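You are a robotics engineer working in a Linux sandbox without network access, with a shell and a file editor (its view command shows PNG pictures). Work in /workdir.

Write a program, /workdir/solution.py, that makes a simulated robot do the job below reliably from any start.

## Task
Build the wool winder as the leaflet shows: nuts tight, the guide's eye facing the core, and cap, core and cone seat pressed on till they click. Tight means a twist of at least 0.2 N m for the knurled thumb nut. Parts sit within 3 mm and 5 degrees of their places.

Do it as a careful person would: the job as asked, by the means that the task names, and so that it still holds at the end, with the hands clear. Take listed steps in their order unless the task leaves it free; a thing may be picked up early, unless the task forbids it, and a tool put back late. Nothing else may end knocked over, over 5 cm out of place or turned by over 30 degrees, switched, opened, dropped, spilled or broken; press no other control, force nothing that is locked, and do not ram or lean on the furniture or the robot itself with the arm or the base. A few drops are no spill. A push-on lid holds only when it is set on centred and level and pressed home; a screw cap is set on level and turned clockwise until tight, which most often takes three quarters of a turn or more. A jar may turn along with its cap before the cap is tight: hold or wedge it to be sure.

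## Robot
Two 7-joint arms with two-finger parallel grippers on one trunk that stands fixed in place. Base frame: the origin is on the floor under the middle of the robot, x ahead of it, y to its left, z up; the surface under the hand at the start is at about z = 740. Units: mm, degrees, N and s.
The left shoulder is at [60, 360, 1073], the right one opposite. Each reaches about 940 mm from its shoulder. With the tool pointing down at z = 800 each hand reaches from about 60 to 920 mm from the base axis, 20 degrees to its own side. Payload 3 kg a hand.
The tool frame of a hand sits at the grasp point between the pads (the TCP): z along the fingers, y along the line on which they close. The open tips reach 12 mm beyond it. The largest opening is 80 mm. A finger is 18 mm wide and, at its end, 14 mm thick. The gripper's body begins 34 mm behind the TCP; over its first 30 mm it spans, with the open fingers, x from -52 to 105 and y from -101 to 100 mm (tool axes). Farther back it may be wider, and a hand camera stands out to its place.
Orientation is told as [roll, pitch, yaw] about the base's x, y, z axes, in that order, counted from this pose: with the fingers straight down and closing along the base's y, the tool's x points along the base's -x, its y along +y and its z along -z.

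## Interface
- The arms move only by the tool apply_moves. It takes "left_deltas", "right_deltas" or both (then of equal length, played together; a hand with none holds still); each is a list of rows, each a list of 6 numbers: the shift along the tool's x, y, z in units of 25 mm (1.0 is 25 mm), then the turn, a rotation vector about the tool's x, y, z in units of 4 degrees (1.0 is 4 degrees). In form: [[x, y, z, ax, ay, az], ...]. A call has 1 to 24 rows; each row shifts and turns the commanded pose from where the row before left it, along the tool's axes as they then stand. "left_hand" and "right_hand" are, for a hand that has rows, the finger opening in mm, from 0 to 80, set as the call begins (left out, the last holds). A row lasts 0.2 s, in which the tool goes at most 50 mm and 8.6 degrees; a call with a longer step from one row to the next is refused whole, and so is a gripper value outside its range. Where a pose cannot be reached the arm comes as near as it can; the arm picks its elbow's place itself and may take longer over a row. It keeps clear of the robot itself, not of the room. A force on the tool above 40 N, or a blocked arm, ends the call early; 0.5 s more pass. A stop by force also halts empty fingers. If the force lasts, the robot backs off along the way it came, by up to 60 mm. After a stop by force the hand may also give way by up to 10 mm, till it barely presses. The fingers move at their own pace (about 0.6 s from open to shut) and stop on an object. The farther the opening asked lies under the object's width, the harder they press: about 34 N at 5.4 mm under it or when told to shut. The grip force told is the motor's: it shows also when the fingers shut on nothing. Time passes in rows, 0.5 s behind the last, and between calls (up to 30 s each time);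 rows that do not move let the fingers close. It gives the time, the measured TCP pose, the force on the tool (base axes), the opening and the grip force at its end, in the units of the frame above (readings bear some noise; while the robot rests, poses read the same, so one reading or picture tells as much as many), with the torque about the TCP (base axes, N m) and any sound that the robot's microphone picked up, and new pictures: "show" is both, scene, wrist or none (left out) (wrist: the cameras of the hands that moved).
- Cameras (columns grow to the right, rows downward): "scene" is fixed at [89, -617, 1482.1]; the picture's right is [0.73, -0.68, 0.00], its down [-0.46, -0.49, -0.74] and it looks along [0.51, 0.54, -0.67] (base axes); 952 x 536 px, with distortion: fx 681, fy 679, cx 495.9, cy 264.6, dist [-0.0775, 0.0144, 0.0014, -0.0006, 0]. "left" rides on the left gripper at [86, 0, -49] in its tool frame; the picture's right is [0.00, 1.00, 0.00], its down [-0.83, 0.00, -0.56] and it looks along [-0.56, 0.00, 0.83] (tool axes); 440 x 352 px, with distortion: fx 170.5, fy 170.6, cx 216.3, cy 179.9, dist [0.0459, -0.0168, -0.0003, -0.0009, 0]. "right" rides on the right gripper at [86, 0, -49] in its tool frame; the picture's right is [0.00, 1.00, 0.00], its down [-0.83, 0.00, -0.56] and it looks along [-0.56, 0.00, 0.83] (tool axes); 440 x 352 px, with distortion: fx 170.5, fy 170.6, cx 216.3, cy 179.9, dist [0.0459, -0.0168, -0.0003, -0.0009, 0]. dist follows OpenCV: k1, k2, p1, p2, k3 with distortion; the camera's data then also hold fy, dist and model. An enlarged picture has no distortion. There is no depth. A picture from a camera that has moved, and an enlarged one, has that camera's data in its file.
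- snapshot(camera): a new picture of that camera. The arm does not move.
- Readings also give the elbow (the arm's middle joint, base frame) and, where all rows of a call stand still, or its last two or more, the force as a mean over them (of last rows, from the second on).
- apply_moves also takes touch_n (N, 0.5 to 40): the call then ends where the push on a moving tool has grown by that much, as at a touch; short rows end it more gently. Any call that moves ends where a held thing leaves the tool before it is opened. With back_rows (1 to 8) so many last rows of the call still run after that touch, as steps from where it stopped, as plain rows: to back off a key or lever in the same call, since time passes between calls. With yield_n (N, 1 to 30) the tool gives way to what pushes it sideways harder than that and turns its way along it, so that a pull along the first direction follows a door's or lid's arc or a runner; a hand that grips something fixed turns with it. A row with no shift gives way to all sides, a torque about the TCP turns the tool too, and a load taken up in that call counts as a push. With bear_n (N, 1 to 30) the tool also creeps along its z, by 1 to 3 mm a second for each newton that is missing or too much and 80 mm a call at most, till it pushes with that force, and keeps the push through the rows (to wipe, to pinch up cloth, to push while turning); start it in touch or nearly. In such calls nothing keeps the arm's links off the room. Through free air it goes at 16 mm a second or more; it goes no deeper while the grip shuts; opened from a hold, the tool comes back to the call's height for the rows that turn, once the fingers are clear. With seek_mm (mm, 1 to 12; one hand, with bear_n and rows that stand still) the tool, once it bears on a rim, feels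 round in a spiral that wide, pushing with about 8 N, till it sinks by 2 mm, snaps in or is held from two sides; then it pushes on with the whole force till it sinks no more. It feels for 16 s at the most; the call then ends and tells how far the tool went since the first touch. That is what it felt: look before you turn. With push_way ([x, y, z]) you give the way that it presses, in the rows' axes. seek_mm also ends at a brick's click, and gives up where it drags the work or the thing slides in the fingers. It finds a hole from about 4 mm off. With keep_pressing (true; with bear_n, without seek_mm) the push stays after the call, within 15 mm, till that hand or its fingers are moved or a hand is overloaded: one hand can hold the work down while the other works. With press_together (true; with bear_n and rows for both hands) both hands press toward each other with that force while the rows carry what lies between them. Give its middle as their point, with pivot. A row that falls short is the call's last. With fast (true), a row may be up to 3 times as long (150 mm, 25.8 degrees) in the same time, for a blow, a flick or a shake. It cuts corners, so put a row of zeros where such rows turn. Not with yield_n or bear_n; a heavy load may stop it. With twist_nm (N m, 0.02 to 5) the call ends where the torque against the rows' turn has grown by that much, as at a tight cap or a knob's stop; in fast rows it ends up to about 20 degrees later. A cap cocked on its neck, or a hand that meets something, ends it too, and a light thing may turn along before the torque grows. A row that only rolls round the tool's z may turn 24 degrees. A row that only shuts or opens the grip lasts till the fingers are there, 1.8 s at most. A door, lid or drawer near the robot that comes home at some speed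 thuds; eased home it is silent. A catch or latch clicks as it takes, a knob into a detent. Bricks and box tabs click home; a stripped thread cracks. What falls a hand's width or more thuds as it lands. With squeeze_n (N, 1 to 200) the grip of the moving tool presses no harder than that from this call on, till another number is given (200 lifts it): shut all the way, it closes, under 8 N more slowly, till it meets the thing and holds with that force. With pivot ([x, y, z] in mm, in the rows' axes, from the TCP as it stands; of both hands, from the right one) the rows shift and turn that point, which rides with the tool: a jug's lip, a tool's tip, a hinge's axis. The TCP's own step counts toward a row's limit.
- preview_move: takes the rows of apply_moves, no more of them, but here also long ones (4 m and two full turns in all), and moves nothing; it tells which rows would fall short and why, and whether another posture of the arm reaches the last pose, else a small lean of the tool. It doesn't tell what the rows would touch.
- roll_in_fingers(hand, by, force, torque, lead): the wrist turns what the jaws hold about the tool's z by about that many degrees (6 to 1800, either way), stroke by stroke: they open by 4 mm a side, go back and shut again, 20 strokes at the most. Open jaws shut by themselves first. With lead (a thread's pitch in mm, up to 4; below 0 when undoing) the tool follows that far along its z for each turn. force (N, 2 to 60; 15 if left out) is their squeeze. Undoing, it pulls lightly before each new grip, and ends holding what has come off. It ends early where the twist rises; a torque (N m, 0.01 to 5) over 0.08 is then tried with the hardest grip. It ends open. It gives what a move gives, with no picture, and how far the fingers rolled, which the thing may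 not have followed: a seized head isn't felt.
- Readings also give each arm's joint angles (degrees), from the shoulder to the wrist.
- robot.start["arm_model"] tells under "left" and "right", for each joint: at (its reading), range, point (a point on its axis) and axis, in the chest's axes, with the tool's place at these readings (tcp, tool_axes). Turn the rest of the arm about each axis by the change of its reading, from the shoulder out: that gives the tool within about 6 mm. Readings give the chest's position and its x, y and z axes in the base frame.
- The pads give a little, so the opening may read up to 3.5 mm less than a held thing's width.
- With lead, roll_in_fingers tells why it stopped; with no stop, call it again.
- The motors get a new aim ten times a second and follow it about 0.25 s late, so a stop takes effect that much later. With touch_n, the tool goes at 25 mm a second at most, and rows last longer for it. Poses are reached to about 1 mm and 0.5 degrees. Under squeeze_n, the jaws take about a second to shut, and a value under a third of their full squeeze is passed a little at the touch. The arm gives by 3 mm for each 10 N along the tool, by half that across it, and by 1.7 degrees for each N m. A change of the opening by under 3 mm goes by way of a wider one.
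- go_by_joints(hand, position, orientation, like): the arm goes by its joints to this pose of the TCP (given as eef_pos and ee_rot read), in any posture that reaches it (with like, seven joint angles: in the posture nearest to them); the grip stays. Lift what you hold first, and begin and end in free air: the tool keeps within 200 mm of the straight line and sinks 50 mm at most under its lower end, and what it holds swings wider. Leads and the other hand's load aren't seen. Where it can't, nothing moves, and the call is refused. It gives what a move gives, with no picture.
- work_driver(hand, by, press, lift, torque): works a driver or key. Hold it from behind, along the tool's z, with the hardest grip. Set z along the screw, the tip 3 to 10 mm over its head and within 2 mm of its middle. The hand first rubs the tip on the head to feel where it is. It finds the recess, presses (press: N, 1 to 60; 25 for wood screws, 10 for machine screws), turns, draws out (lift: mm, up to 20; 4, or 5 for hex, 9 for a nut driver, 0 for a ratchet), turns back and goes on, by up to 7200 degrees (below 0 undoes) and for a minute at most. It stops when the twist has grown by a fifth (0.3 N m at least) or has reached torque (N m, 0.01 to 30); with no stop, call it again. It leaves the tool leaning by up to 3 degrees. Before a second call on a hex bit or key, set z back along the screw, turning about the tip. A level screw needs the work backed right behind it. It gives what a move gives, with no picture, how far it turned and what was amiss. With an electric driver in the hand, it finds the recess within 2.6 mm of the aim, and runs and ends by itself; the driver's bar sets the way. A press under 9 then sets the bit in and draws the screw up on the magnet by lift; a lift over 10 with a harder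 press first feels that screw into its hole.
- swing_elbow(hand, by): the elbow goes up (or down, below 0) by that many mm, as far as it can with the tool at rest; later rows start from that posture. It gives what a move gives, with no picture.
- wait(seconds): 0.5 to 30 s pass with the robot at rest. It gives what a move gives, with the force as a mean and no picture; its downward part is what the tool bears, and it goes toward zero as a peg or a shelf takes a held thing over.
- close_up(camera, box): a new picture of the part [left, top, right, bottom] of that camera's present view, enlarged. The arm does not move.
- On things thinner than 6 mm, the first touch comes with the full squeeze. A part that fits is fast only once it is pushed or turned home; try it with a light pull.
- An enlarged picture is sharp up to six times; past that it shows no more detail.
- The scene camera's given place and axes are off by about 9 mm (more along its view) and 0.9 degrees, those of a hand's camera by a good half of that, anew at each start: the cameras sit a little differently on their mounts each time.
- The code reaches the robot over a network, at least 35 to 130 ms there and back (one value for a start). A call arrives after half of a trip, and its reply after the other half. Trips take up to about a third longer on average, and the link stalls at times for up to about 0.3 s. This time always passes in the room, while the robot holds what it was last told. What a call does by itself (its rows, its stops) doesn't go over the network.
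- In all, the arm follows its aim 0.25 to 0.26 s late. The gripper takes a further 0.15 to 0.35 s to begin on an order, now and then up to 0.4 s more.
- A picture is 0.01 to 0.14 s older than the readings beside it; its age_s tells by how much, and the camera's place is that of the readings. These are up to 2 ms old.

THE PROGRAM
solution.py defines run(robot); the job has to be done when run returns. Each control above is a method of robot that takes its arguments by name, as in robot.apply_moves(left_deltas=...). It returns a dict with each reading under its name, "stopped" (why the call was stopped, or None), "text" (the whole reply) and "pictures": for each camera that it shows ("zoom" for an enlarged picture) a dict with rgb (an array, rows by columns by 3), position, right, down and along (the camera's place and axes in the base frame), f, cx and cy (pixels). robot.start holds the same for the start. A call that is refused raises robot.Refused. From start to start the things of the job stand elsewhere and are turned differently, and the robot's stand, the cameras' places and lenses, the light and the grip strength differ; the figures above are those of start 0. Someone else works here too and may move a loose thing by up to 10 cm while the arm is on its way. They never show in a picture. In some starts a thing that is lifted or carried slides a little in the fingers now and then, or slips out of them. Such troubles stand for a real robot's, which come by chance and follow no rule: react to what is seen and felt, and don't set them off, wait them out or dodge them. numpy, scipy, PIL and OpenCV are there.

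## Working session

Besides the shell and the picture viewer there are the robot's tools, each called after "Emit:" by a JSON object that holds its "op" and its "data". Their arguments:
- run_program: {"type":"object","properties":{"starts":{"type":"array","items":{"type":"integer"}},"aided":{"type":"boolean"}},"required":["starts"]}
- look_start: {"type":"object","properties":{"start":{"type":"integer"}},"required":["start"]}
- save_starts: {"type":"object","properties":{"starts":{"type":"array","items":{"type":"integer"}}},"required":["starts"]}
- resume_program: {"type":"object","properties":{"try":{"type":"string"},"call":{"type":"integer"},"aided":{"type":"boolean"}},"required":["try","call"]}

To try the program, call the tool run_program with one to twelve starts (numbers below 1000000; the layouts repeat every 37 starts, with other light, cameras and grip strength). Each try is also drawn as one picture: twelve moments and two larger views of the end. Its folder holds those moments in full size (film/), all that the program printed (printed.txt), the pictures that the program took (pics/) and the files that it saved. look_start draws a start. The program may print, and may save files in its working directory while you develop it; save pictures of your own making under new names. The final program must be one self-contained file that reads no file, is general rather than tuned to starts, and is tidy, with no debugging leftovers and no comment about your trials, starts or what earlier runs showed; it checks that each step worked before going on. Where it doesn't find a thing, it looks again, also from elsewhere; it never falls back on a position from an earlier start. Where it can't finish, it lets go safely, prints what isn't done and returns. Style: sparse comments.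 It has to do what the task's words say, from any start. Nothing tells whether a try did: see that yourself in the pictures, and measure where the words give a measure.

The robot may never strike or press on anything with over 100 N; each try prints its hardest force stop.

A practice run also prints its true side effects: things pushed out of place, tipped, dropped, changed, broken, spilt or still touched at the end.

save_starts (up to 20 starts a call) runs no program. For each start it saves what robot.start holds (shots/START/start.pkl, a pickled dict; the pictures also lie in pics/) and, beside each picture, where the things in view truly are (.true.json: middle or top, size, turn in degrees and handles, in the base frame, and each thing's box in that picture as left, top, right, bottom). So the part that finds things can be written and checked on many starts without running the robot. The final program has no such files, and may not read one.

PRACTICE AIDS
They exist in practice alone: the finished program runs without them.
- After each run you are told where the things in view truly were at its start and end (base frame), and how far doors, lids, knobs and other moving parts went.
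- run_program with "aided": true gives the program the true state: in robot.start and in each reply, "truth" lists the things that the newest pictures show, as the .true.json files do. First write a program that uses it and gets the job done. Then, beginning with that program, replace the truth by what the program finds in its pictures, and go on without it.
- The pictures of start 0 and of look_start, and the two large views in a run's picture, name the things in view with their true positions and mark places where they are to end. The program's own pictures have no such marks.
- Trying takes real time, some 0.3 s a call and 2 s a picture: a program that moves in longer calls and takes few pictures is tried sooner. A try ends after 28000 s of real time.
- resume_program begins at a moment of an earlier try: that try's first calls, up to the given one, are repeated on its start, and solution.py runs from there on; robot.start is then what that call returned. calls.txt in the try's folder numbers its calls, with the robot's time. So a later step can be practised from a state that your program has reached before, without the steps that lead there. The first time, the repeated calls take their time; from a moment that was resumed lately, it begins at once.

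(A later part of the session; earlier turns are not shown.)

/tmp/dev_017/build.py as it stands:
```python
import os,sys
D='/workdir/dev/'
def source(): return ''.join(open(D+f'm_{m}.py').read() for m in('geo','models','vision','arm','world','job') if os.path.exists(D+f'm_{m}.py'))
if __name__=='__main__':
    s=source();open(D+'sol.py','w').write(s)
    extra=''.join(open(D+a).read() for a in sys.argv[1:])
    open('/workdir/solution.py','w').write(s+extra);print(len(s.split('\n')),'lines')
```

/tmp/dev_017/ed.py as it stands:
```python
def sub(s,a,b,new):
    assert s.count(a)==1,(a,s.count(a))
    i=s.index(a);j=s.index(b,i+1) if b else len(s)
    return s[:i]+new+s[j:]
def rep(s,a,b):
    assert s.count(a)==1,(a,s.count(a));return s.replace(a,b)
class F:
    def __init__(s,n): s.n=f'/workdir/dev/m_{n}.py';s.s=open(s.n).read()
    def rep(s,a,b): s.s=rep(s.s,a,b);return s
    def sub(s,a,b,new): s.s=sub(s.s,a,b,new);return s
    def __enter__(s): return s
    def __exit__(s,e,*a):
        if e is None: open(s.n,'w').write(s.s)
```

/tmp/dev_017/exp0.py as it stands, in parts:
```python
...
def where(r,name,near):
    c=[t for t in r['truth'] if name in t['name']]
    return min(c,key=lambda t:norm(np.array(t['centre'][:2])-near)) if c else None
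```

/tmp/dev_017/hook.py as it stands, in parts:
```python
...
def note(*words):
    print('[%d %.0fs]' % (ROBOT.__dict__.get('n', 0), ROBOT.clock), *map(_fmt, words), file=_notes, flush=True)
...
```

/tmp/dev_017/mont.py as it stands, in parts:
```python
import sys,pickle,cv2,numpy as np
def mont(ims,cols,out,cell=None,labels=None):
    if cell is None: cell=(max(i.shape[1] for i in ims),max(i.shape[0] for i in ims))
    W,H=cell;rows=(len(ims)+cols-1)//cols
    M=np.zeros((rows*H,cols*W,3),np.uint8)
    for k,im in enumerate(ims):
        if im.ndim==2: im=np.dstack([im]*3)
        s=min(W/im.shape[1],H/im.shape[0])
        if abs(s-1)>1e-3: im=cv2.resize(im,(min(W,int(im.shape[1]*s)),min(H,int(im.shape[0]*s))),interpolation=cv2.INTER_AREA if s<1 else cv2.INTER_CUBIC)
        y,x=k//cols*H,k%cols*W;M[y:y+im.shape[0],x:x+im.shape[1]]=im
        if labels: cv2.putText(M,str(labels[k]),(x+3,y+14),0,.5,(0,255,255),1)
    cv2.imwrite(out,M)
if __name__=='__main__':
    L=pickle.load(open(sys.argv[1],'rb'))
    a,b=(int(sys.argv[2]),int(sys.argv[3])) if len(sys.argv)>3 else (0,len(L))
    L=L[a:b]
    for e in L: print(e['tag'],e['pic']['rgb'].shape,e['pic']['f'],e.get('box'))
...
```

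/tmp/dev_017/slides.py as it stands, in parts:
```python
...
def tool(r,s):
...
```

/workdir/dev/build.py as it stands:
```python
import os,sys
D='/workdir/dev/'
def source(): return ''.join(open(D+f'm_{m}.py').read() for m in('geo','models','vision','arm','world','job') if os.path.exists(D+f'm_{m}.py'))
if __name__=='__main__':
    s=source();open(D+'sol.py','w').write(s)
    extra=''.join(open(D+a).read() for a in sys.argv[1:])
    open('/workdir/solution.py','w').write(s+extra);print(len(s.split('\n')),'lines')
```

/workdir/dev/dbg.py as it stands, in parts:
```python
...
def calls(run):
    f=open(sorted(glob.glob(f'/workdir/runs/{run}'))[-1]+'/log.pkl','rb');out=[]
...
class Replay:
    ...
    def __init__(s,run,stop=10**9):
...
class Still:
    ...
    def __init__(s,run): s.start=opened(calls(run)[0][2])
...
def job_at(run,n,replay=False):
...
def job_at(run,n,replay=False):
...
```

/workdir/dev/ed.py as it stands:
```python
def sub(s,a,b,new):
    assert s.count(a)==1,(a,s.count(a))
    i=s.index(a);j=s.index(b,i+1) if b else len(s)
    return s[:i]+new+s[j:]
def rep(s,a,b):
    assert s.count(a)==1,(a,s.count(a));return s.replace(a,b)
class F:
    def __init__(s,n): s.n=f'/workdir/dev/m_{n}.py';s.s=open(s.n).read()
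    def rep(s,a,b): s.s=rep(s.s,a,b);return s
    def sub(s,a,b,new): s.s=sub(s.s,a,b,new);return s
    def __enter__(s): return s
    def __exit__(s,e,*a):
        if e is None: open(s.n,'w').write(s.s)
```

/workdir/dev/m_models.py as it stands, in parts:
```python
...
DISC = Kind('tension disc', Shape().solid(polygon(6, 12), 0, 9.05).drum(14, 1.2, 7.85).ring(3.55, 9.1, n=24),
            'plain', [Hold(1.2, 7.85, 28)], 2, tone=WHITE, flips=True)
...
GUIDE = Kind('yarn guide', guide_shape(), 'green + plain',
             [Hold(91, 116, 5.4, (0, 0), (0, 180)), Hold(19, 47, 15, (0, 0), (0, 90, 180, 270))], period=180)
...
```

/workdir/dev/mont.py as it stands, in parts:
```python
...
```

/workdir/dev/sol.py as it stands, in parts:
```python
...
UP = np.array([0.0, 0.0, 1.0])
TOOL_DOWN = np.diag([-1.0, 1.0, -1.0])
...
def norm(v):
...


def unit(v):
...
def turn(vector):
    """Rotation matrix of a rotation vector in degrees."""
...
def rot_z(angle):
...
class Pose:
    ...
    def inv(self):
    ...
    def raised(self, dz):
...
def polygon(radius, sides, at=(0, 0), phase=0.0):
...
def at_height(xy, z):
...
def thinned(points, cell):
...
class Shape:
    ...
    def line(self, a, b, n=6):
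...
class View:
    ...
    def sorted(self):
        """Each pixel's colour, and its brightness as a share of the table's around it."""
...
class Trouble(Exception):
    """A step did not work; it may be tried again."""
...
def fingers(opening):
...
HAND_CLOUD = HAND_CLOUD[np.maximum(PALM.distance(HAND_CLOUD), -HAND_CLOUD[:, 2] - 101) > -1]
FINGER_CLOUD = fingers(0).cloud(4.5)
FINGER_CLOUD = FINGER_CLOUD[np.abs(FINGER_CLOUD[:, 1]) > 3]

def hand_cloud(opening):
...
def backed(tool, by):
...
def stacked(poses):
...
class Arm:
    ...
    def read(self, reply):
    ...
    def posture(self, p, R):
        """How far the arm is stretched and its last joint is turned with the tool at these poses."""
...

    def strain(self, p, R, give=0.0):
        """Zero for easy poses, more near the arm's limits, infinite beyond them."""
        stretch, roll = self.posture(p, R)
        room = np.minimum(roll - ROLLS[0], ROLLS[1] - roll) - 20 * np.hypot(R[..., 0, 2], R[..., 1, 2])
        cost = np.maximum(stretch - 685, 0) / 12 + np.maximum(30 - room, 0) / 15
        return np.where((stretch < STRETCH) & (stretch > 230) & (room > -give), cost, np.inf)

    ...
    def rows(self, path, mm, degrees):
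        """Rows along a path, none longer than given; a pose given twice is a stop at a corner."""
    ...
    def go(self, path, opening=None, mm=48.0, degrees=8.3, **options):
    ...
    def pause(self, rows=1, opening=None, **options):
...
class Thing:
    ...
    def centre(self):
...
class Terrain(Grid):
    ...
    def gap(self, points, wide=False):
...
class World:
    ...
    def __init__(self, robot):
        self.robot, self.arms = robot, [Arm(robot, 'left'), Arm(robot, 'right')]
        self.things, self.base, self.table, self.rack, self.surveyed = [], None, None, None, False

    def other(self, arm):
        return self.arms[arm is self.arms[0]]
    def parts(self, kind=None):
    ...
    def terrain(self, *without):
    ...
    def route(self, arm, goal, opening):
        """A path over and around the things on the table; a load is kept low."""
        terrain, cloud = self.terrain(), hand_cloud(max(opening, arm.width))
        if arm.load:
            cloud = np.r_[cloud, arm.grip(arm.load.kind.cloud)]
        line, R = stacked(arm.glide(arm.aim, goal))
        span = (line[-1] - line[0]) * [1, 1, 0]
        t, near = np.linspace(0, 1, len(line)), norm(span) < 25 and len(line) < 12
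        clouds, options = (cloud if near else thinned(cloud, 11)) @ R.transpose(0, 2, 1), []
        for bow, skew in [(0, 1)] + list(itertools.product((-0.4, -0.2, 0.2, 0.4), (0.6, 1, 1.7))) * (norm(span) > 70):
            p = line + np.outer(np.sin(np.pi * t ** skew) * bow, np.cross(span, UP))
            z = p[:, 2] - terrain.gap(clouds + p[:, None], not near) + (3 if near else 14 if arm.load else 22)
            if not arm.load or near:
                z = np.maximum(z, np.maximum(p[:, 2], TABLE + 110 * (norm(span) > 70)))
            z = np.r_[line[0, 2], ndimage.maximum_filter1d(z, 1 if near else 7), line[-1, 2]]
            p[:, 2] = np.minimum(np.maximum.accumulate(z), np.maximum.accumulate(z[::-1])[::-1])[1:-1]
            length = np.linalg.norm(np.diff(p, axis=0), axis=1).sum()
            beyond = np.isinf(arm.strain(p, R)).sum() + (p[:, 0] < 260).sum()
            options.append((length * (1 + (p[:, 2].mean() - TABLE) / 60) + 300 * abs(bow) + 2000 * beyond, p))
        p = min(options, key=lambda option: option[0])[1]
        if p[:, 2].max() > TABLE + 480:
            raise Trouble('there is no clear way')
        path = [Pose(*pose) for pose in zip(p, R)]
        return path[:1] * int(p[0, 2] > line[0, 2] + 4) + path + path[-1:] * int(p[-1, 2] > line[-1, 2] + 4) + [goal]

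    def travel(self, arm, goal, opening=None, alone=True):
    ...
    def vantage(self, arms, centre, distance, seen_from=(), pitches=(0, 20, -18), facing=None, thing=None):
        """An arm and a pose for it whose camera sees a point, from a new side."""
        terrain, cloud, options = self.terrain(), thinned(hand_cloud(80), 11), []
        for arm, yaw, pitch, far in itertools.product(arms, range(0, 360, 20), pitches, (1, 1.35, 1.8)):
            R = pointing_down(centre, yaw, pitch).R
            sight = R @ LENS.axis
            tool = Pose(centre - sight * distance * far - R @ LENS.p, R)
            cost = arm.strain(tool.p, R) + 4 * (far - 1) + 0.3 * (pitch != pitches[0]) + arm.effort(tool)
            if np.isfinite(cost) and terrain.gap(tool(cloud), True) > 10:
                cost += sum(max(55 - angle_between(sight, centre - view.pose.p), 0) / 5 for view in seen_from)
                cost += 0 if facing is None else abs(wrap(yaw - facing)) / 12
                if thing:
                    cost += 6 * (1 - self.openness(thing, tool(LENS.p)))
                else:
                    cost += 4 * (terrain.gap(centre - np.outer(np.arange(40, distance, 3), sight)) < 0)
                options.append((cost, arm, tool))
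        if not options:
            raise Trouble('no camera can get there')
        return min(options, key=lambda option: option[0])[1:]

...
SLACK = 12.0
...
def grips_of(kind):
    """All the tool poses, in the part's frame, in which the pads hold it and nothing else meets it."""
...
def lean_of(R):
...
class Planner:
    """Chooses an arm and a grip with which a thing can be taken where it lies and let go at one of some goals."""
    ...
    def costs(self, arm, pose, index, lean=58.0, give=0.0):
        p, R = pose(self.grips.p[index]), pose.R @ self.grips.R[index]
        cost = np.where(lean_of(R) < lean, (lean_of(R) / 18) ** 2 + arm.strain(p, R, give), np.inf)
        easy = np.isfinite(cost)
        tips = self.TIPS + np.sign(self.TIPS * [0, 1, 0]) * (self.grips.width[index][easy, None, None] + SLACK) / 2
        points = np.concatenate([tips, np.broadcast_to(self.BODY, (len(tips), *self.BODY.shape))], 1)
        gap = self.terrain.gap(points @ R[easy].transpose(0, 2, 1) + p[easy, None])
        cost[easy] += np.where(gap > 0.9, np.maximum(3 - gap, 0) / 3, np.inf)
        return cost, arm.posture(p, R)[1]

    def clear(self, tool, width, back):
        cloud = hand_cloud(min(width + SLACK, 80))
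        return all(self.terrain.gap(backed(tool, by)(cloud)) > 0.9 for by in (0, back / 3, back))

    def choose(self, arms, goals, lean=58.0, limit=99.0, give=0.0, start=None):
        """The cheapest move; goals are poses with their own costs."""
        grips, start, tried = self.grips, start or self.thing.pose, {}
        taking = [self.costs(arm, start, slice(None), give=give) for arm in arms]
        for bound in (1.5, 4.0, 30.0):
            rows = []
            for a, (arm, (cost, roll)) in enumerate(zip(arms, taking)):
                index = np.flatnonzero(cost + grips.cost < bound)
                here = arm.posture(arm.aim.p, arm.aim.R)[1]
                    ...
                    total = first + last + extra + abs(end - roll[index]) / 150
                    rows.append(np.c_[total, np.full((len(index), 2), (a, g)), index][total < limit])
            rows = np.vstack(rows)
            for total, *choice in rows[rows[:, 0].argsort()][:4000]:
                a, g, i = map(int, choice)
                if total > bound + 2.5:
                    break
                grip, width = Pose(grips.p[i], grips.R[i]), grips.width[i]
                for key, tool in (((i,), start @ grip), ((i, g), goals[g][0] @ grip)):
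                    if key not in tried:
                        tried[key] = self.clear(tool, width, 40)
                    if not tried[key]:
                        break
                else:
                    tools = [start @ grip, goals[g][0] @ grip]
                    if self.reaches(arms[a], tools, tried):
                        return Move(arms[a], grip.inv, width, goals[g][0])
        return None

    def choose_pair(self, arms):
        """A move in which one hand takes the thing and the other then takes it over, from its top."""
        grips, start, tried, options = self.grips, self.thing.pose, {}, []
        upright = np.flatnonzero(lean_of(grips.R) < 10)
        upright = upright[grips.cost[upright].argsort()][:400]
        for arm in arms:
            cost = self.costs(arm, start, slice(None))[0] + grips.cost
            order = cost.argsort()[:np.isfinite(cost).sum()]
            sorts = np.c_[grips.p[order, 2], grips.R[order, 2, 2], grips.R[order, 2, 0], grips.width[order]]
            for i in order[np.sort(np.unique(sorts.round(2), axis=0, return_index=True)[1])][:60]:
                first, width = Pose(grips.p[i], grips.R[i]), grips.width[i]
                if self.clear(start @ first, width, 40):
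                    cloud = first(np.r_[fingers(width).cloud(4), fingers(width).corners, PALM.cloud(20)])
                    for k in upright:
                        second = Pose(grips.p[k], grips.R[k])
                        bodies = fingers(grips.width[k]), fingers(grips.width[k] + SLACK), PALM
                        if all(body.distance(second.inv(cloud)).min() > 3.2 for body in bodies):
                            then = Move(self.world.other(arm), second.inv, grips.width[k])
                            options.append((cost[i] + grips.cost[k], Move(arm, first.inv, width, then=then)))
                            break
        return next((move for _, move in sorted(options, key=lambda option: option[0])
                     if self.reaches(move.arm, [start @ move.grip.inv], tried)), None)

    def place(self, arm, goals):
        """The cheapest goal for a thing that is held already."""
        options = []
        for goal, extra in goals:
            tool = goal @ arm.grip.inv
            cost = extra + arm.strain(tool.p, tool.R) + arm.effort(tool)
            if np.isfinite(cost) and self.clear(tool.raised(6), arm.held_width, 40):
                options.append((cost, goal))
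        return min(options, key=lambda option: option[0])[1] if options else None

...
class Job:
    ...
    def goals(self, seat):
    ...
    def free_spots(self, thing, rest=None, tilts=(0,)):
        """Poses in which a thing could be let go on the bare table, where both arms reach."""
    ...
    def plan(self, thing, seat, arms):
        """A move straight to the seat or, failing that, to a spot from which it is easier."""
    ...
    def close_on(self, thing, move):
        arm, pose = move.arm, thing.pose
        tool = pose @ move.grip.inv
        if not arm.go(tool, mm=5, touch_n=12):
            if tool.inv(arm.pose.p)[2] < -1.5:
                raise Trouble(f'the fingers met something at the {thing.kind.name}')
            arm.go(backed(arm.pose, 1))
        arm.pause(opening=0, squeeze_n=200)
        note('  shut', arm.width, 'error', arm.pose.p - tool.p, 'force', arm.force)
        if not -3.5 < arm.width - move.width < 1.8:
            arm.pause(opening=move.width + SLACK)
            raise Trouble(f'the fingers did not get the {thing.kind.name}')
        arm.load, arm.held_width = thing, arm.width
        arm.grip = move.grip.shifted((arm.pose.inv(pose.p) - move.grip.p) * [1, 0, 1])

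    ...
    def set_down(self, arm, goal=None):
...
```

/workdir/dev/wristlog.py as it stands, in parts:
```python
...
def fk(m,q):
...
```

View /workdir/runs/018_start1/film.png

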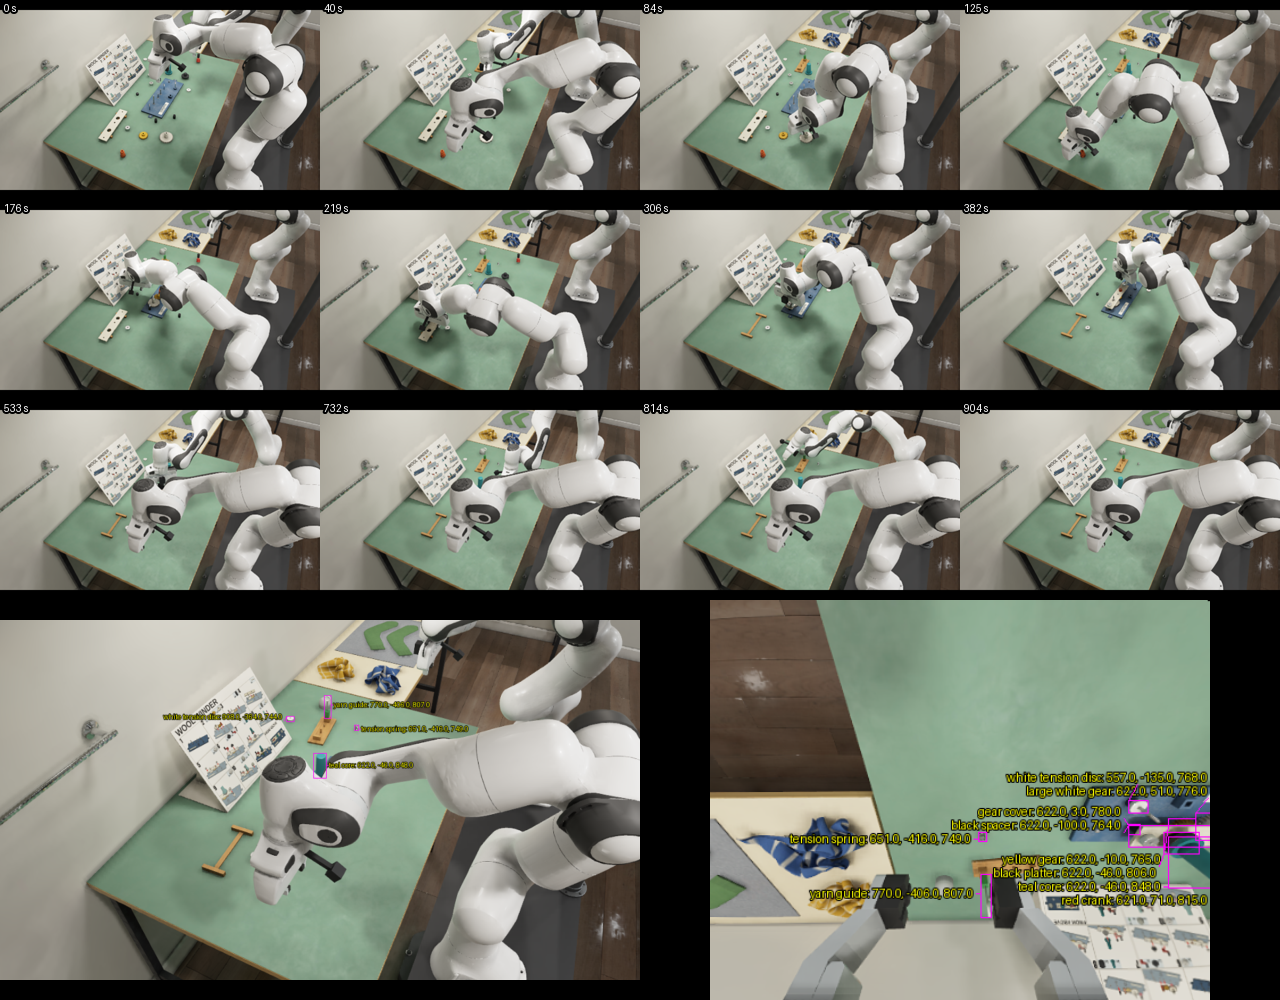

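```bash
cd /workdir/dev && export OMP_NUM_THREADS=1 OPENBLAS_NUM_THREADS=1 && cp -r /workdir/dev /tmp/dev_bak_$(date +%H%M) 2>/dev/null; python - <<'E'
from ed import F
with F('arm') as f:
    f.rep('''FINGER_CLOUD = fingers(0).cloud(4.5)
''','''# balls that fill the wrist's bend and the forearm's end: outward from the tool's axis, aside, toward the elbow
BEND = np.array([(88, 10, 0), (88, -35, 0), (88, -80, 0), (78, 35, 0), (60, -100, 0), (105, -45, 0), (88, -20, 70)])
UNDERSIDE = np.r_[at_height(polygon(16, 4), -52), at_height(polygon(40, 9), -35)]
FINGER_CLOUD = fingers(0).cloud(4.5)
''')
    f.rep('''    def strain(self, p, R, give=0.0):
''','''    def wrist(self, p, R):
        """Points under the wrist's bend, with the tool at these poses."""
        z = R[..., 2]
        back = unit(self.shoulder + 150 * UP - (p - 207 * z))
        aside = unit(np.cross(z, back))
        centres = BEND @ np.stack([np.cross(aside, z), aside, back], -2) + (p - 207 * z)[..., None, :]
        return (centres[..., None, :] + UNDERSIDE).reshape(*p.shape[:-1], -1, 3)

    def strain(self, p, R, give=0.0):
''')
with F('world') as f:
    f.rep('''        clouds, options = (cloud if near else thinned(cloud, 11)) @ R.transpose(0, 2, 1), []
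''','''        clouds, options = (cloud if near else thinned(cloud, 11)) @ R.transpose(0, 2, 1), []
        clouds = np.concatenate([clouds, arm.wrist(line, R) - line[:, None]], 1)
''')
    f.rep('''terrain.gap(tool(cloud), True) > 10:''','''terrain.gap(np.r_[tool(cloud), arm.wrist(tool.p, R)], True) > 10:''')
    f.rep('''None, None, None, False
''','''None, None, None, False
        self.misses = []
''')
with F('job') as f:
    f.sub('    def clear(self, tool, width, back):','    def choose(','''    def clear(self, arm, tool, width):
        cloud, way = hand_cloud(min(width + SLACK, 80)), [backed(tool, by) for by in (0, 13, 40)]
        return (self.terrain.gap(arm.wrist(*stacked(way)), True).min() > 0
                and all(self.terrain.gap(pose(cloud)) > 0.9 for pose in way))

''')
    f.rep('''(((i,), start @ grip), ((i, g), goals[g][0] @ grip))''','''(((a, i), start @ grip), ((a, i, g), goals[g][0] @ grip))''')
    f.rep('self.clear(tool, width, 40)','self.clear(arms[a], tool, width)')
    f.rep('self.clear(start @ first, width, 40)','self.clear(arm, start @ first, width)')
    f.rep('self.clear(tool.raised(6), arm.held_width, 40)','self.clear(arm, tool.raised(6), arm.held_width)')
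    f.rep('''        easy = np.isfinite(cost)
''','''        for miss in self.world.misses:
            cost += 2 * ((R * miss.R).sum((1, 2)) > 2.75) * (np.linalg.norm(p - miss.p, axis=1) < 30)
        easy = np.isfinite(cost)
''')
    f.sub('        if not arm.go(tool, mm=5, touch_n=12):','        arm.load, arm.held_width = thing','''        self.world.misses.append(tool)
        touched = not arm.go(tool, mm=5, touch_n=12)
        if norm(arm.pose.p - tool.p) > 4.5 or touched and tool.inv(arm.pose.p)[2] < -1.5:
            raise Trouble(f'the arm met something at the {thing.kind.name}')
        if touched:
            arm.go(backed(arm.pose, 1))
        arm.pause(opening=0, squeeze_n=200)
        note('  shut', arm.width, 'error', arm.pose.p - tool.p, 'force', arm.force)
        if not max(move.width - 5, 2) < arm.width < move.width + 1.8:
            arm.pause(opening=move.width + SLACK)
            raise Trouble(f'the fingers did not get the {thing.kind.name}')
        self.world.misses.pop()
''')
E
python build.py hook.py; grep -n "== fit\|TROUBLE\|grasp" /workdir/runs/018_start1/notes.txt | tail -32 | cut -c1-200; grep -h " shut " /workdir/runs/01[678]*/notes.txt | python -c "
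import sys,re,numpy as np
e=sorted((np.linalg.norm([float(x) for x in re.findall(r'-?\d+\.\d*',l.split('error')[1])[:3]]),l.strip()) for l in sys.stdin)
print(len(e));[print(round(a,1),b) for a,b in e[-26:]]"
```

```text
2087 lines
194:[447 798s] grasp right tension disc tcp in part [ 0.   0.  16.2] lean 32.0 roll (689.3 -180.41) q7 -151.2
196:[451 804s] TROUBLE Trouble('the fingers did not get the tension disc') ((left [ 429.6  479.2 1030. ] None) (right [ 911.9 -364.1  768.7] None))
197:[452 805s] == fit tension disc
199:[458 807s] grasp right tension disc tcp in part [ 0.   0.  16.2] lean 32.0 roll (689.37 -180.4) q7 -151.1
201:[462 813s] TROUBLE Trouble('the fingers did not get the tension disc') ((left [ 429.6  479.2 1030. ] None) (right [ 909.6 -365.3  766.4] None))
202:[463 814s] == fit tension disc
204:[469 816s] grasp right tension disc tcp in part [ 0.   0.  16.2] lean 32.0 roll (689.47 -180.38) q7 -149.9
206:[473 822s] TROUBLE Trouble('the fingers did not get the tension disc') ((left [ 429.6  479.2 1030. ] None) (right [ 910.2 -364.5  766.1] None))
207:[474 824s] == fit tension disc
209:[480 826s] grasp right tension disc tcp in part [ 0.   0.  16.2] lean 32.0 roll (689.39 -180.4) q7 -150.8
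211:[484 832s] TROUBLE Trouble('the fingers did not get the tension disc') ((left [ 429.6  479.2 1030. ] None) (right [ 911.7 -364.6  766.5] None))
212:[485 833s] == fit tension disc
214:[491 834s] grasp right tension disc tcp in part [ 0.   0.  16.2] lean 32.0 roll (689.26 -180.43) q7 -150.9
216:[495 840s] TROUBLE Trouble('the fingers did not get the tension disc') ((left [ 429.6  479.2 1030. ] None) (right [ 911.3 -364.5  766.8] None))
217:[496 842s] == fit tension disc
219:[502 844s] grasp right tension disc tcp in part [ 0.   0.  16.2] lean 32.0 roll (689.44 -180.39) q7 -150.7
221:[506 849s] TROUBLE Trouble('the fingers did not get the tension disc') ((left [ 429.6  479.2 1030. ] None) (right [ 910.9 -364.9  766. ] None))
222:[507 851s] == fit tension disc
224:[513 853s] grasp right tension disc tcp in part [ 0.   0.  16.2] lean 32.0 roll (689.48 -180.42) q7 -150.6
226:[517 859s] TROUBLE Trouble('the fingers did not get the tension disc') ((left [ 429.6  479.2 1030. ] None) (right [ 910.8 -365.2  765.7] None))
227:[518 860s] == fit tension disc
229:[524 862s] grasp right tension disc tcp in part [ 0.   0.  16.2] lean 32.0 roll (689.26 -180.43) q7 -150.5
231:[528 868s] TROUBLE Trouble('the fingers did not get the tension disc') ((left [ 429.6  479.2 1030. ] None) (right [ 910.8 -364.5  765.6] None))
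232:[529 870s] == fit tension disc
234:[535 871s] grasp right tension disc tcp in part [ 0.   0.  16.2] lean 32.0 roll (689.51 -180.39) q7 -151.0
236:[539 878s] TROUBLE Trouble('the fingers did not get the tension disc') ((left [ 429.6  479.2 1030. ] None) (right [ 910.6 -364.3  765.7] None))
237:[540 879s] == fit tension disc
239:[546 881s] grasp right tension disc tcp in part [ 0.   0.  16.2] lean 32.0 roll (689.37 -180.4) q7 -151.0
241:[550 887s] TROUBLE Trouble('the fingers did not get the tension disc') ((left [ 429.6  479.2 1030. ] None) (right [ 911.1 -364.2  764.8] None))
242:[551 889s] == fit tension disc
244:[557 890s] grasp right tension disc tcp in part [ 0.   0.  16.2] lean 32.0 roll (689.37 -180.42) q7 -150.4
246:[561 896s] TROUBLE Trouble('the fingers did not get the tension disc') ((left [ 429.6  479.2 1030. ] None) (right [ 910.7 -364.8  764.3] None))
212
3.1 [318 653s]   shut 24.7 error [ 2.83 -0.26  1.15] force [-0.4  0.3  1.9]
3.2 [348 623s]   shut 28.9 error [ 2.05 -2.15  1.14] force [0.  0.1 0.4]
3.2 [64 132s]   shut 16.9 error [ 2.61 -0.72 -1.71] force [0.2 0.5 0.1]
3.3 [507 821s]   shut 26.2 error [-1.2   1.37 -2.73] force [-0.3  0.4  0.4]
3.4 [377 674s]   shut 26.7 error [-2.01 -2.46 -1.24] force [-0.4  0.7 -0.3]
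3.5 [391 630s]   shut 27.7 error [-1.4   3.16 -0.18] force [-0.4  0.1 -0.1]
3.6 [90 177s]   shut 20.9 error [-1.23 -2.22 -2.6 ] force [-0.9  0.3 -0.4]
3.8 [332 602s]   shut 26.4 error [3.01 0.97 2.02] force [ 0.6 -0.2  1.3]
3.9 [327 503s]   shut 26.0 error [-3.61  0.51 -1.33] force [0.6 0.1 0. ]
4.1 [325 594s]   shut 17.1 error [ 1.02 -3.93  0.47] force [0.1 0.6 0.1]
4.3 [144 253s]   shut 26.2 error [-1.11 -0.45  4.1 ] force [ 0.9 -0.1 -0.2]
4.4 [298 555s]   shut 17.2 error [-4.27  0.05  1.23] force [ 0.2 -0.2 -0.5]
5.4 [76 149s]   shut 26.8 error [-5.07  1.67 -0.96] force [-0.3 -0.2  0.5]
9.0 [549 886s]   shut 0.0 error [ 3.24 -0.95  8.31] force [-0.3  0.4 -0.1]
9.4 [505 848s]   shut 0.1 error [ 2.67 -0.8   8.95] force [-0.2  0.5  0.3]
9.7 [527 867s]   shut 0.1 error [ 3.15 -0.95  9.11] force [ 0.4  0.2 -0.4]
9.8 [560 895s]   shut 0.1 error [ 3.73 -1.41  8.91] force [ 0.7 -0.3  0.6]
9.9 [516 858s]   shut 0.2 error [ 3.43 -1.43  9.13] force [0.4 0.2 0.7]
9.9 [538 876s]   shut 0.0 error [ 3.49 -1.59  9.1 ] force [-0.2 -1.5 -0.1]
11.2 [472 821s]   shut 0.0 error [ 3.16 -0.79 10.74] force [-0.1 -0.5 -1.1]
11.3 [461 812s]   shut 0.0 error [ 2.08 -2.34 10.88] force [ 0.1  1.3 -0.2]
11.5 [494 839s]   shut 0.0 error [ 3.27 -1.7  10.87] force [0.6 0.  0.4]
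11.9 [483 830s]   shut 0.2 error [ 4.34 -1.41 11.01] force [ 0.   0.1 -0.5]
12.2 [450 802s]   shut 0.0 error [ 4.56 -1.11 11.3 ] force [-0.1 -0.1  0.1]
12.7 [428 784s]   shut 0.1 error [ 3.52 -1.13 12.19] force [-0.7  0.2 -0.3]
13.6 [439 793s]   shut 0.0 error [ 4.74 -2.11 12.54] force [ 0.6  0.7 -0.7]
```

```bash
cd /workdir/dev && export OMP_NUM_THREADS=1 OPENBLAS_NUM_THREADS=1 && grep " shut " /workdir/runs/01[678]*/notes.txt | python -c "
import sys,re,numpy as np
e=sorted((np.linalg.norm([float(x) for x in re.findall(r'-?\d+\.\d*',l.split('error')[1])[:3]]),l.strip()) for l in sys.stdin)
print(len(e));[print(round(a,1),b[14:]) for a,b in e[-30:-13]]"; python - <<'E'
from dbg import *
import os
print(sorted(int(x[6:-4]) for x in os.listdir('/workdir/runs/018_start1') if x.startswith('state')))
N=open('/workdir/runs/018_start1/notes.txt').read().split('\n')
print('\n'.join(x[:150] for x in N[175:194]))
E
```

```text
212
2.9 018_start5/notes.txt:[331 706s]   shut 24.8 error [ 0.74 -1.01  2.59] force [-0.4  0.8  1.8]
3.0 018_start5/notes.txt:[98 185s]   shut 15.1 error [-0.64  1.64 -2.41] force [-0.1 -0.2 -0.1]
3.1 018_start5/notes.txt:[78 153s]   shut 21.0 error [ 0.52 -1.77 -2.43] force [-0.5  0.6 -0.6]
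3.1 016_start18/notes.txt:[76 151s]   shut 17.0 error [-1.96  1.14  2.06] force [-0.2 -0.3  0.5]
3.1 018_start5/notes.txt:[318 653s]   shut 24.7 error [ 2.83 -0.26  1.15] force [-0.4  0.3  1.9]
3.2 017_start12/notes.txt:[348 623s]   shut 28.9 error [ 2.05 -2.15  1.14] force [0.  0.1 0.4]
3.2 018_start5/notes.txt:[64 132s]   shut 16.9 error [ 2.61 -0.72 -1.71] force [0.2 0.5 0.1]
3.3 017_start14/notes.txt:[507 821s]   shut 26.2 error [-1.2   1.37 -2.73] force [-0.3  0.4  0.4]
3.4 017_start12/notes.txt:[377 674s]   shut 26.7 error [-2.01 -2.46 -1.24] force [-0.4  0.7 -0.3]
3.5 017_start14/notes.txt:[391 630s]   shut 27.7 error [-1.4   3.16 -0.18] force [-0.4  0.1 -0.1]
3.6 018_start4/notes.txt:[90 177s]   shut 20.9 error [-1.23 -2.22 -2.6 ] force [-0.9  0.3 -0.4]
3.8 017_start3/notes.txt:[332 602s]   shut 26.4 error [3.01 0.97 2.02] force [ 0.6 -0.2  1.3]
3.9 017_start14/notes.txt:[327 503s]   shut 26.0 error [-3.61  0.51 -1.33] force [0.6 0.1 0. ]
4.1 017_start12/notes.txt:[325 594s]   shut 17.1 error [ 1.02 -3.93  0.47] force [0.1 0.6 0.1]
4.3 017_start12/notes.txt:[144 253s]   shut 26.2 error [-1.11 -0.45  4.1 ] force [ 0.9 -0.1 -0.2]
4.4 017_start3/notes.txt:[298 555s]   shut 17.2 error [-4.27  0.05  1.23] force [ 0.2 -0.2 -0.5]
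5.4 016_start15/notes.txt:[76 149s]   shut 26.8 error [-5.07  1.67 -0.96] force [-0.3 -0.2  0.5]
[35, 49, 63, 75, 82, 96, 98, 101, 118, 132, 147, 195, 210, 258, 275, 297, 305, 306, 340, 360, 377, 381, 399, 414, 417, 429, 430, 440, 441, 451, 452, 462, 463, 473, 474, 484, 485, 495, 496, 506, 507, 517, 518, 528, 529, 539, 540, 550, 551, 561]
[406 738s]   base shift True [ 0.76 -0.06  0.  ]
[410 742s]   lowered 44.03 force [0.3 0.4 0.3] off [0.87 0.09]
[411 758s]   sought -2.68 force [-0.1 -1.1  2.5] off [ 0.46 -0.69] clock: 757.8
[414 761s]   verify tension disc 0.92 [ 0.43 -0.8   0.36] turn 0.0
[414 761s] == fit tension disc
[417 769s] examine tension disc ((thumb nut 0.84) (tension disc 0.49)) [-2.63  0.49 -0.08]
[417 769s] == fit tension disc
[423 780s] examine tension disc ((thumb nut 0.74) (tension disc 0.97)) [-3.02 -0.5   0.01]
[425 780s] grasp right tension disc tcp in part [ 0.   0.  16.2] lean 32.0 roll (688.98 -180.36) q7 -151.1
[428 784s]   shut 0.1 error [ 3.52 -1.13 12.19] force [-0.7  0.2 -0.3]
[429 785s] TROUBLE Trouble('the fingers did not get the tension disc') ((left [ 429.6  479.2 1030. ] None) (right [ 911.2 -364.1  769.4] None))
[430 787s] == fit tension disc
[434 788s] examine tension disc ((tension disc 0.97)) [ 0.38 -0.33  0.05]
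[436 788s] grasp right tension disc tcp in part [ 0.   0.  16.2] lean 32.0 roll (689.33 -180.4) q7 -151.5
[439 793s]   shut 0.0 error [ 4.74 -2.11 12.54] force [ 0.6  0.7 -0.7]
[440 794s] TROUBLE Trouble('the fingers did not get the tension disc') ((left [ 429.6  479.2 1030. ] None) (right [ 912.8 -364.8  769.6] None))
[441 796s] == fit tension disc
[445 798s] examine tension disc ((tension disc 0.96)) [-0.02 -0.1   0.04]
[447 798s] grasp right tension disc tcp in part [ 0.   0.  16.2] lean 32.0 roll (689.3 -180.41) q7 -151.2
```

```bash
cd /workdir/dev && export OMP_NUM_THREADS=1 OPENBLAS_NUM_THREADS=1 && python - <<'E'
from ed import F
with F('job') as f: f.rep('norm(arm.pose.p - tool.p) > 4.5','norm(arm.pose.p - tool.p) > 6')
E
python build.py hook.py; cat > t1.py <<'E'
from dbg import *
from wristlog import fk
j=job_at('018_start1',417);w=j.world
for t in w.things:
    if t.seat is None: print(t.kind.name,t.centre,round(t.pose.yaw))
t=max(w.parts(DISC),key=lambda t:t.centre[0]);seat=j.seats[13]
t0=time.time();m=j.plan(t,seat,w.arms);print(m,time.time()-t0)
if m:
    tool=t.pose@m.grip.inv;print(tool.p,tool.axis,lean_of(tool.R),m.arm.posture(tool.p,tool.R),w.terrain(t).gap(m.arm.wrist(tool.p,tool.R),True))
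L=calls('018_start1');M=L[0][2]['arm_model']['right']
for i in (426,427,428,560):
    r=L[i][2];J=fk(M,r['right_joint angles']);print(i,r['right_eef_pos'],r['right_joint angles'],'J',J[5],'elbow',r['right_elbow'])
    print([(x['name'],x['centre'],x['tilt']) for x in r.get('truth') or [] if 'guide' in x['name']])
E
python t1.py
```

```text
2087 lines
base [596.43 -40.6  779.63] -90
leaflet [941.  -40.  877.5] -90
wall [1049.5  -40.  1439.5] -90
rack [ 755.07 -346.02  753.99] 6
yarn guide [ 761.32 -409.06  806.07] 6
stand [751.   297.22 746.92] -87
tension disc [ 910.2  -362.47  744.52] 0
thumb nut [667.72 285.69 748.02] 0
cone seat [ 829.6  -508.05  757.87] 0
tension spring [ 651.55 -414.89  748.78] 0
None 11.884598970413208
426 [891.7, -363.1, 780.6] [-19.1, 70.3, 25.5, 66.5, -51.0, 19.5, -151.8] J (array([ 716.74, -404.38,  915.23]), array([-0.4 ,  0.88, -0.25])) elbow [378.7, -431.7, 1108.5]
[('yarn guide', [760.0, -408.0, 807.0], 0)]
427 [911.2, -364.0, 769.0] [-17.0, 76.8, 26.4, 56.5, -49.4, 21.4, -155.6] J (array([ 731.87, -399.34,  897.77]), array([-0.35,  0.91, -0.23])) elbow [384.4, -419.2, 1073.4]
[('yarn guide', [763.0, -407.0, 806.0], 4)]
428 [910.7, -364.1, 768.4] [-17.0, 76.7, 26.3, 56.6, -49.4, 21.5, -155.5] J (array([ 731.77, -399.67,  898.11]), array([-0.35,  0.91, -0.23])) elbow [382.9, -418.4, 1073.5]
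[('yarn guide', [764.0, -407.0, 806.0], 4)]
560 [911.4, -364.9, 765.4] [-17.0, 77.3, 26.4, 55.9, -48.3, 21.3, -156.9] J (array([ 732.11, -400.79,  895.28]), array([-0.33,  0.92, -0.21])) elbow [378.4, -419.7, 1067.1]
[('yarn guide', [772.0, -406.0, 806.0], 2)]
```

```bash
cd /workdir/dev && export OMP_NUM_THREADS=1 OPENBLAS_NUM_THREADS=1 && cat > t1.py <<'E'
from dbg import *
j=job_at('018_start1',417);w=j.world;arm=w.arms[1]
t=max(w.parts(DISC),key=lambda t:t.centre[0]);T=w.terrain(t)
for lean in range(16,52,4):
    row=[]
    for yaw in range(-50,51,10):
        R=rot_z(yaw)@turn([0,-lean,0])@TOOL_DOWN@rot_z(180);p=t.pose.p+[0,0,15]
        s,roll=arm.posture(p,R)
        row.append('%4.0f/%4.0f/%4.0f'%(s,roll,T.gap(arm.wrist(p,R),True)))
    print(lean,*row)
print(R[:,2])
E
python t1.py
```

```text
16  740/-122/  35  734/-132/  27  729/-144/  22  726/-156/  17  724/-168/  12  723/-180/   9  724/-193/   7  726/-205/   6  729/-216/   7  734/ 132/   9  740/ 121/  12
20  734/-119/  43  726/-130/  22  721/-142/  15  717/-154/   8  714/-167/   2  713/-180/  -3  714/-193/  -5  717/-206/  -6  721/-219/  -4  727/ 129/  -1  734/ 118/   3
24  728/-116/  42  720/-127/  17  713/-139/   8  709/-152/  -1  706/-166/  -9  705/-180/ -15  706/-195/ -18  709/-209/ -18  713/-222/ -16  720/ 126/  -9  728/ 115/  -7
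28  723/-112/  40  714/-123/  29  707/-136/   4  702/-149/ -10  699/-164/ -17  698/-180/ -23  699/-196/ -24  702/-211/ -24  707/-225/ -25  714/ 123/ -15  724/ 112/ -11
32  719/-108/  36  709/-119/  25  701/-132/   5  696/-146/ -14  693/-163/ -20  692/-180/ -29  693/-198/ -32  696/-214/ -35  701/ 131/ -30  709/ 119/ -24  719/ 108/ -18
36  715/-105/  33  704/-115/  20  696/-127/   7  691/-142/ -16  689/-160/ -26  688/-180/ -39  689/-200/ -41  691/-218/ -43  697/ 127/ -40  705/ 115/ -31  716/ 104/ -23
40  712/-100/  55  701/-110/  18  693/-122/   3  688/-137/ -15  685/-157/ -36  685/-180/ -48  685/-204/ -45  688/-223/ -42  693/ 122/ -44  701/ 110/ -38  713/ 100/ -26
44  710/ -96/  58  698/-105/  16  690/-116/  -0  685/-131/ -19  683/-152/ -44  683/-180/ -53  683/-208/  31  685/ 130/ -41  690/ 115/ -43  698/ 105/ -44  710/  96/ -34
48  708/ -92/  50  695/ -99/  18  687/-109/  -2  684/-123/ -20  683/-146/ -48  683/-181/   6  683/-215/  -4  684/ 122/  -1  688/ 109/ -51  696/  99/ -48  708/  91/ -39
[ 0.48  0.57 -0.67]
```

```bash
cd /workdir/dev && export OMP_NUM_THREADS=1 OPENBLAS_NUM_THREADS=1 && python - <<'E'
from ed import F
with F('world') as f:
    f.rep("self.scores, self.blob, self.views = {kind: 0.0}, None, []","self.scores, self.blob, self.views, self.hinders = {kind: 0.0}, None, [], None")
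with F('job') as f:
    f.rep('''        for miss in self.world.misses:
            cost += 2 * ((R * miss.R).sum((1, 2)) > 2.75) * (np.linalg.norm(p - miss.p, axis=1) < 30)
''','')
    f.rep('''    def __init__(self, world, thing):
        self.world, self.thing = world, thing
        self.grips, self.terrain = grips_of(thing.kind), world.terrain(thing)
''','''    def __init__(self, world, thing, *without):
        self.world, self.thing = world, thing
        self.grips, self.terrain = grips_of(thing.kind), world.terrain(thing, *without)
''')
    f.rep('''    def clear(self, arm, tool, width):
''','''    def taking(self, arm, pose, give=0.0):
        """The costs of all grips on the thing where it lies, more for those like one that has failed."""
        cost, roll = self.costs(arm, pose, slice(None), give=give)
        easy = np.isfinite(cost)
        p, R = pose(self.grips.p[easy]), pose.R @ self.grips.R[easy]
        gap = self.terrain.gap(arm.wrist(p, R), True) if easy.any() else 0
        cost[easy] += np.where(gap > 0, np.maximum(25 - gap, 0) / 8, np.inf)
        for miss in self.world.misses:
            cost[easy] += 2 * ((R * miss.R).sum((1, 2)) > 2.75) * (np.linalg.norm(p - miss.p, axis=1) < 30)
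        return cost, roll

    def clear(self, arm, tool, width):
''')
    f.rep("taking = [self.costs(arm, start, slice(None), give=give) for arm in arms]","taking = [self.taking(arm, start, give) for arm in arms]")
    f.rep("cost = self.costs(arm, start, slice(None))[0] + grips.cost","cost = self.taking(arm, start)[0] + grips.cost")
    f.rep('''            for total, *choice in rows[rows[:, 0].argsort()][:4000]:
                a, g, i = map(int, choice)
                if total > bound + 2.5:
''','''            for total, *choice in rows[rows[:, 0].argsort()]:
                a, g, i = map(int, choice)
                if total > bound + 2.5 or len(tried) > 2500:
''')
    f.rep('''        goals = []
        for _ in range(3):
''','''        if thing.hinders:
            cost += np.maximum(400 - np.linalg.norm(spots - thing.hinders.centre, axis=1), 0) / 20
        goals = []
        for _ in range(3):
''')
    f.rep('''    def take(self, thing, seat=None):
''','''    def make_room(self, thing):
        """Moves away a loose part that keeps the hands from a thing; tells whether there was one."""
        world, spots = self.world, self.free_spots(thing)
        for other in sorted(world.parts(), key=lambda other: norm(other.centre - thing.centre))[1:]:
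            if not other.seat and norm(other.centre - thing.centre) < 280:
                if Planner(world, thing, other).choose(world.arms, spots):
                    other.hinders = thing
                    self.put_aside(other)
                    return True
        return False

    def put_aside(self, thing):
        move = self.take(thing)
        if move:
            self.set_down(move.arm, move.goal)

    def take(self, thing, seat=None):
''')
    f.rep('''            if move is None:
                break
            world.travel(move.arm''','''            if move is None:
                if seat and self.make_room(thing):
                    continue
                break
            world.travel(move.arm''')
    f.rep('''            move = self.take(above[-1].thing)
            self.set_down(move.arm, move.goal)
''','''            self.put_aside(above[-1].thing)
''')
E
python build.py hook.py; cat > t1.py <<'E'
from dbg import *
j=job_at('018_start1',417);w=j.world
t=max(w.parts(DISC),key=lambda t:t.centre[0]);seat=j.seats[13]
t0=time.time();m=j.plan(t,seat,w.arms);print(m,time.time()-t0)
if m:
    tool=t.pose@m.grip.inv;print(tool.p,tool.axis,lean_of(tool.R),m.arm.posture(tool.p,tool.R),w.terrain(t).gap(m.arm.wrist(tool.p,tool.R),True),m.goal.p)
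g=w.parts(GUIDE)[0];g.hinders=t
m=j.plan(g,None,w.arms);print(m.goal.p,m.goal.axis,m.grip.inv.p)
E
python t1.py; python tumble.py 3 spacer cap nut disc spring crank
```

```text
2115 lines
None 10.206801414489746
[ 420. -220.  740.] [0. 0. 1.] [  0.   0. 113.]
spacer axis 90 ['r(45,32,167)S0 2s', 'r(24,53,11)S0 2s', 'r(44,32,167)S0 1s', 'r(24,53,11)S0 1s']
thumb nut axis 42 ['S0 0s', 'S0 0s', 'r(18,23,0)S0 0s', 'r(20,23,0)S0 1s']
thumb nut axis 90 ['r(50,27,11)S0 1s', 'r(50,27,11)S0 1s', 'HS0 5s', 'r(50,27,11)S0 1s']
thumb nut axis 180 ['HS0 2s', 'HS0 1s', 'HS0 1s', 'HS0 1s']
crank axis 79 ['S32 2s', 'S32 1s', 'S32 0s', 'S32 1s']
crank axis 90 ['HS8 12s', 'r(9,9,90)HS8 22s', 'HS8 13s', 'HS8 8s']
crank axis 90 ['HS8 14s', 'HS8 9s', 'HS8 10s', 'HS8 10s']
crank axis 138 ['HS8 4s', 'HS8 6s', 'HS8 5s', 'HS8 3s']
crank axis 138 ['HS8 2s', 'HS8 2s', 'HS8 3s', 'HS8 3s']
crank axis 145 ['HS8 5s', 'HS8 6s', 'HS8 4s', 'HS8 4s']
crank axis 145 ['HS8 3s', 'HS16 4s', 'HS16 4s', 'HS16 5s']
axle cap axis 90 ['r(0,0,90)r(24,53,11)S0 13s', 'r(24,53,11)S0 1s', 'r(0,0,90)r(24,53,11)S0 15s', 'r(0,0,90)r(24,53,11)S0 12s']
axle cap axis 142 ['r(22,29,90)r(24,53,11)S0 7s', 'r(22,29,90)r(24,53,11)S0 16s', 'r(37,14,90)r(24,53,11)S0 7s', 'r(22,17,102)r(24,53,11)S0 10s']
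axle cap axis 180 ['r(29,48,102)r(50,27,11)S0 7s', 'r(29,48,102)r(50,27,11)S0 6s', 'r(29,48,102)r(50,27,11)S0 6s', 'r(29,48,102)r(50,27,11)S0 6s']
tension disc axis 90 ['X 10s', 'HS0 4s', 'r(0,0,90)HS0 57s', 'r(14,14,90)HS0 55s']
tension spring axis 90 ['r(0,0,90)r(50,27,11)S0 5s', 'r(50,27,11)S0 1s', 'r(50,27,11)S0 1s', 'r(25,53,11)S0 1s']
```

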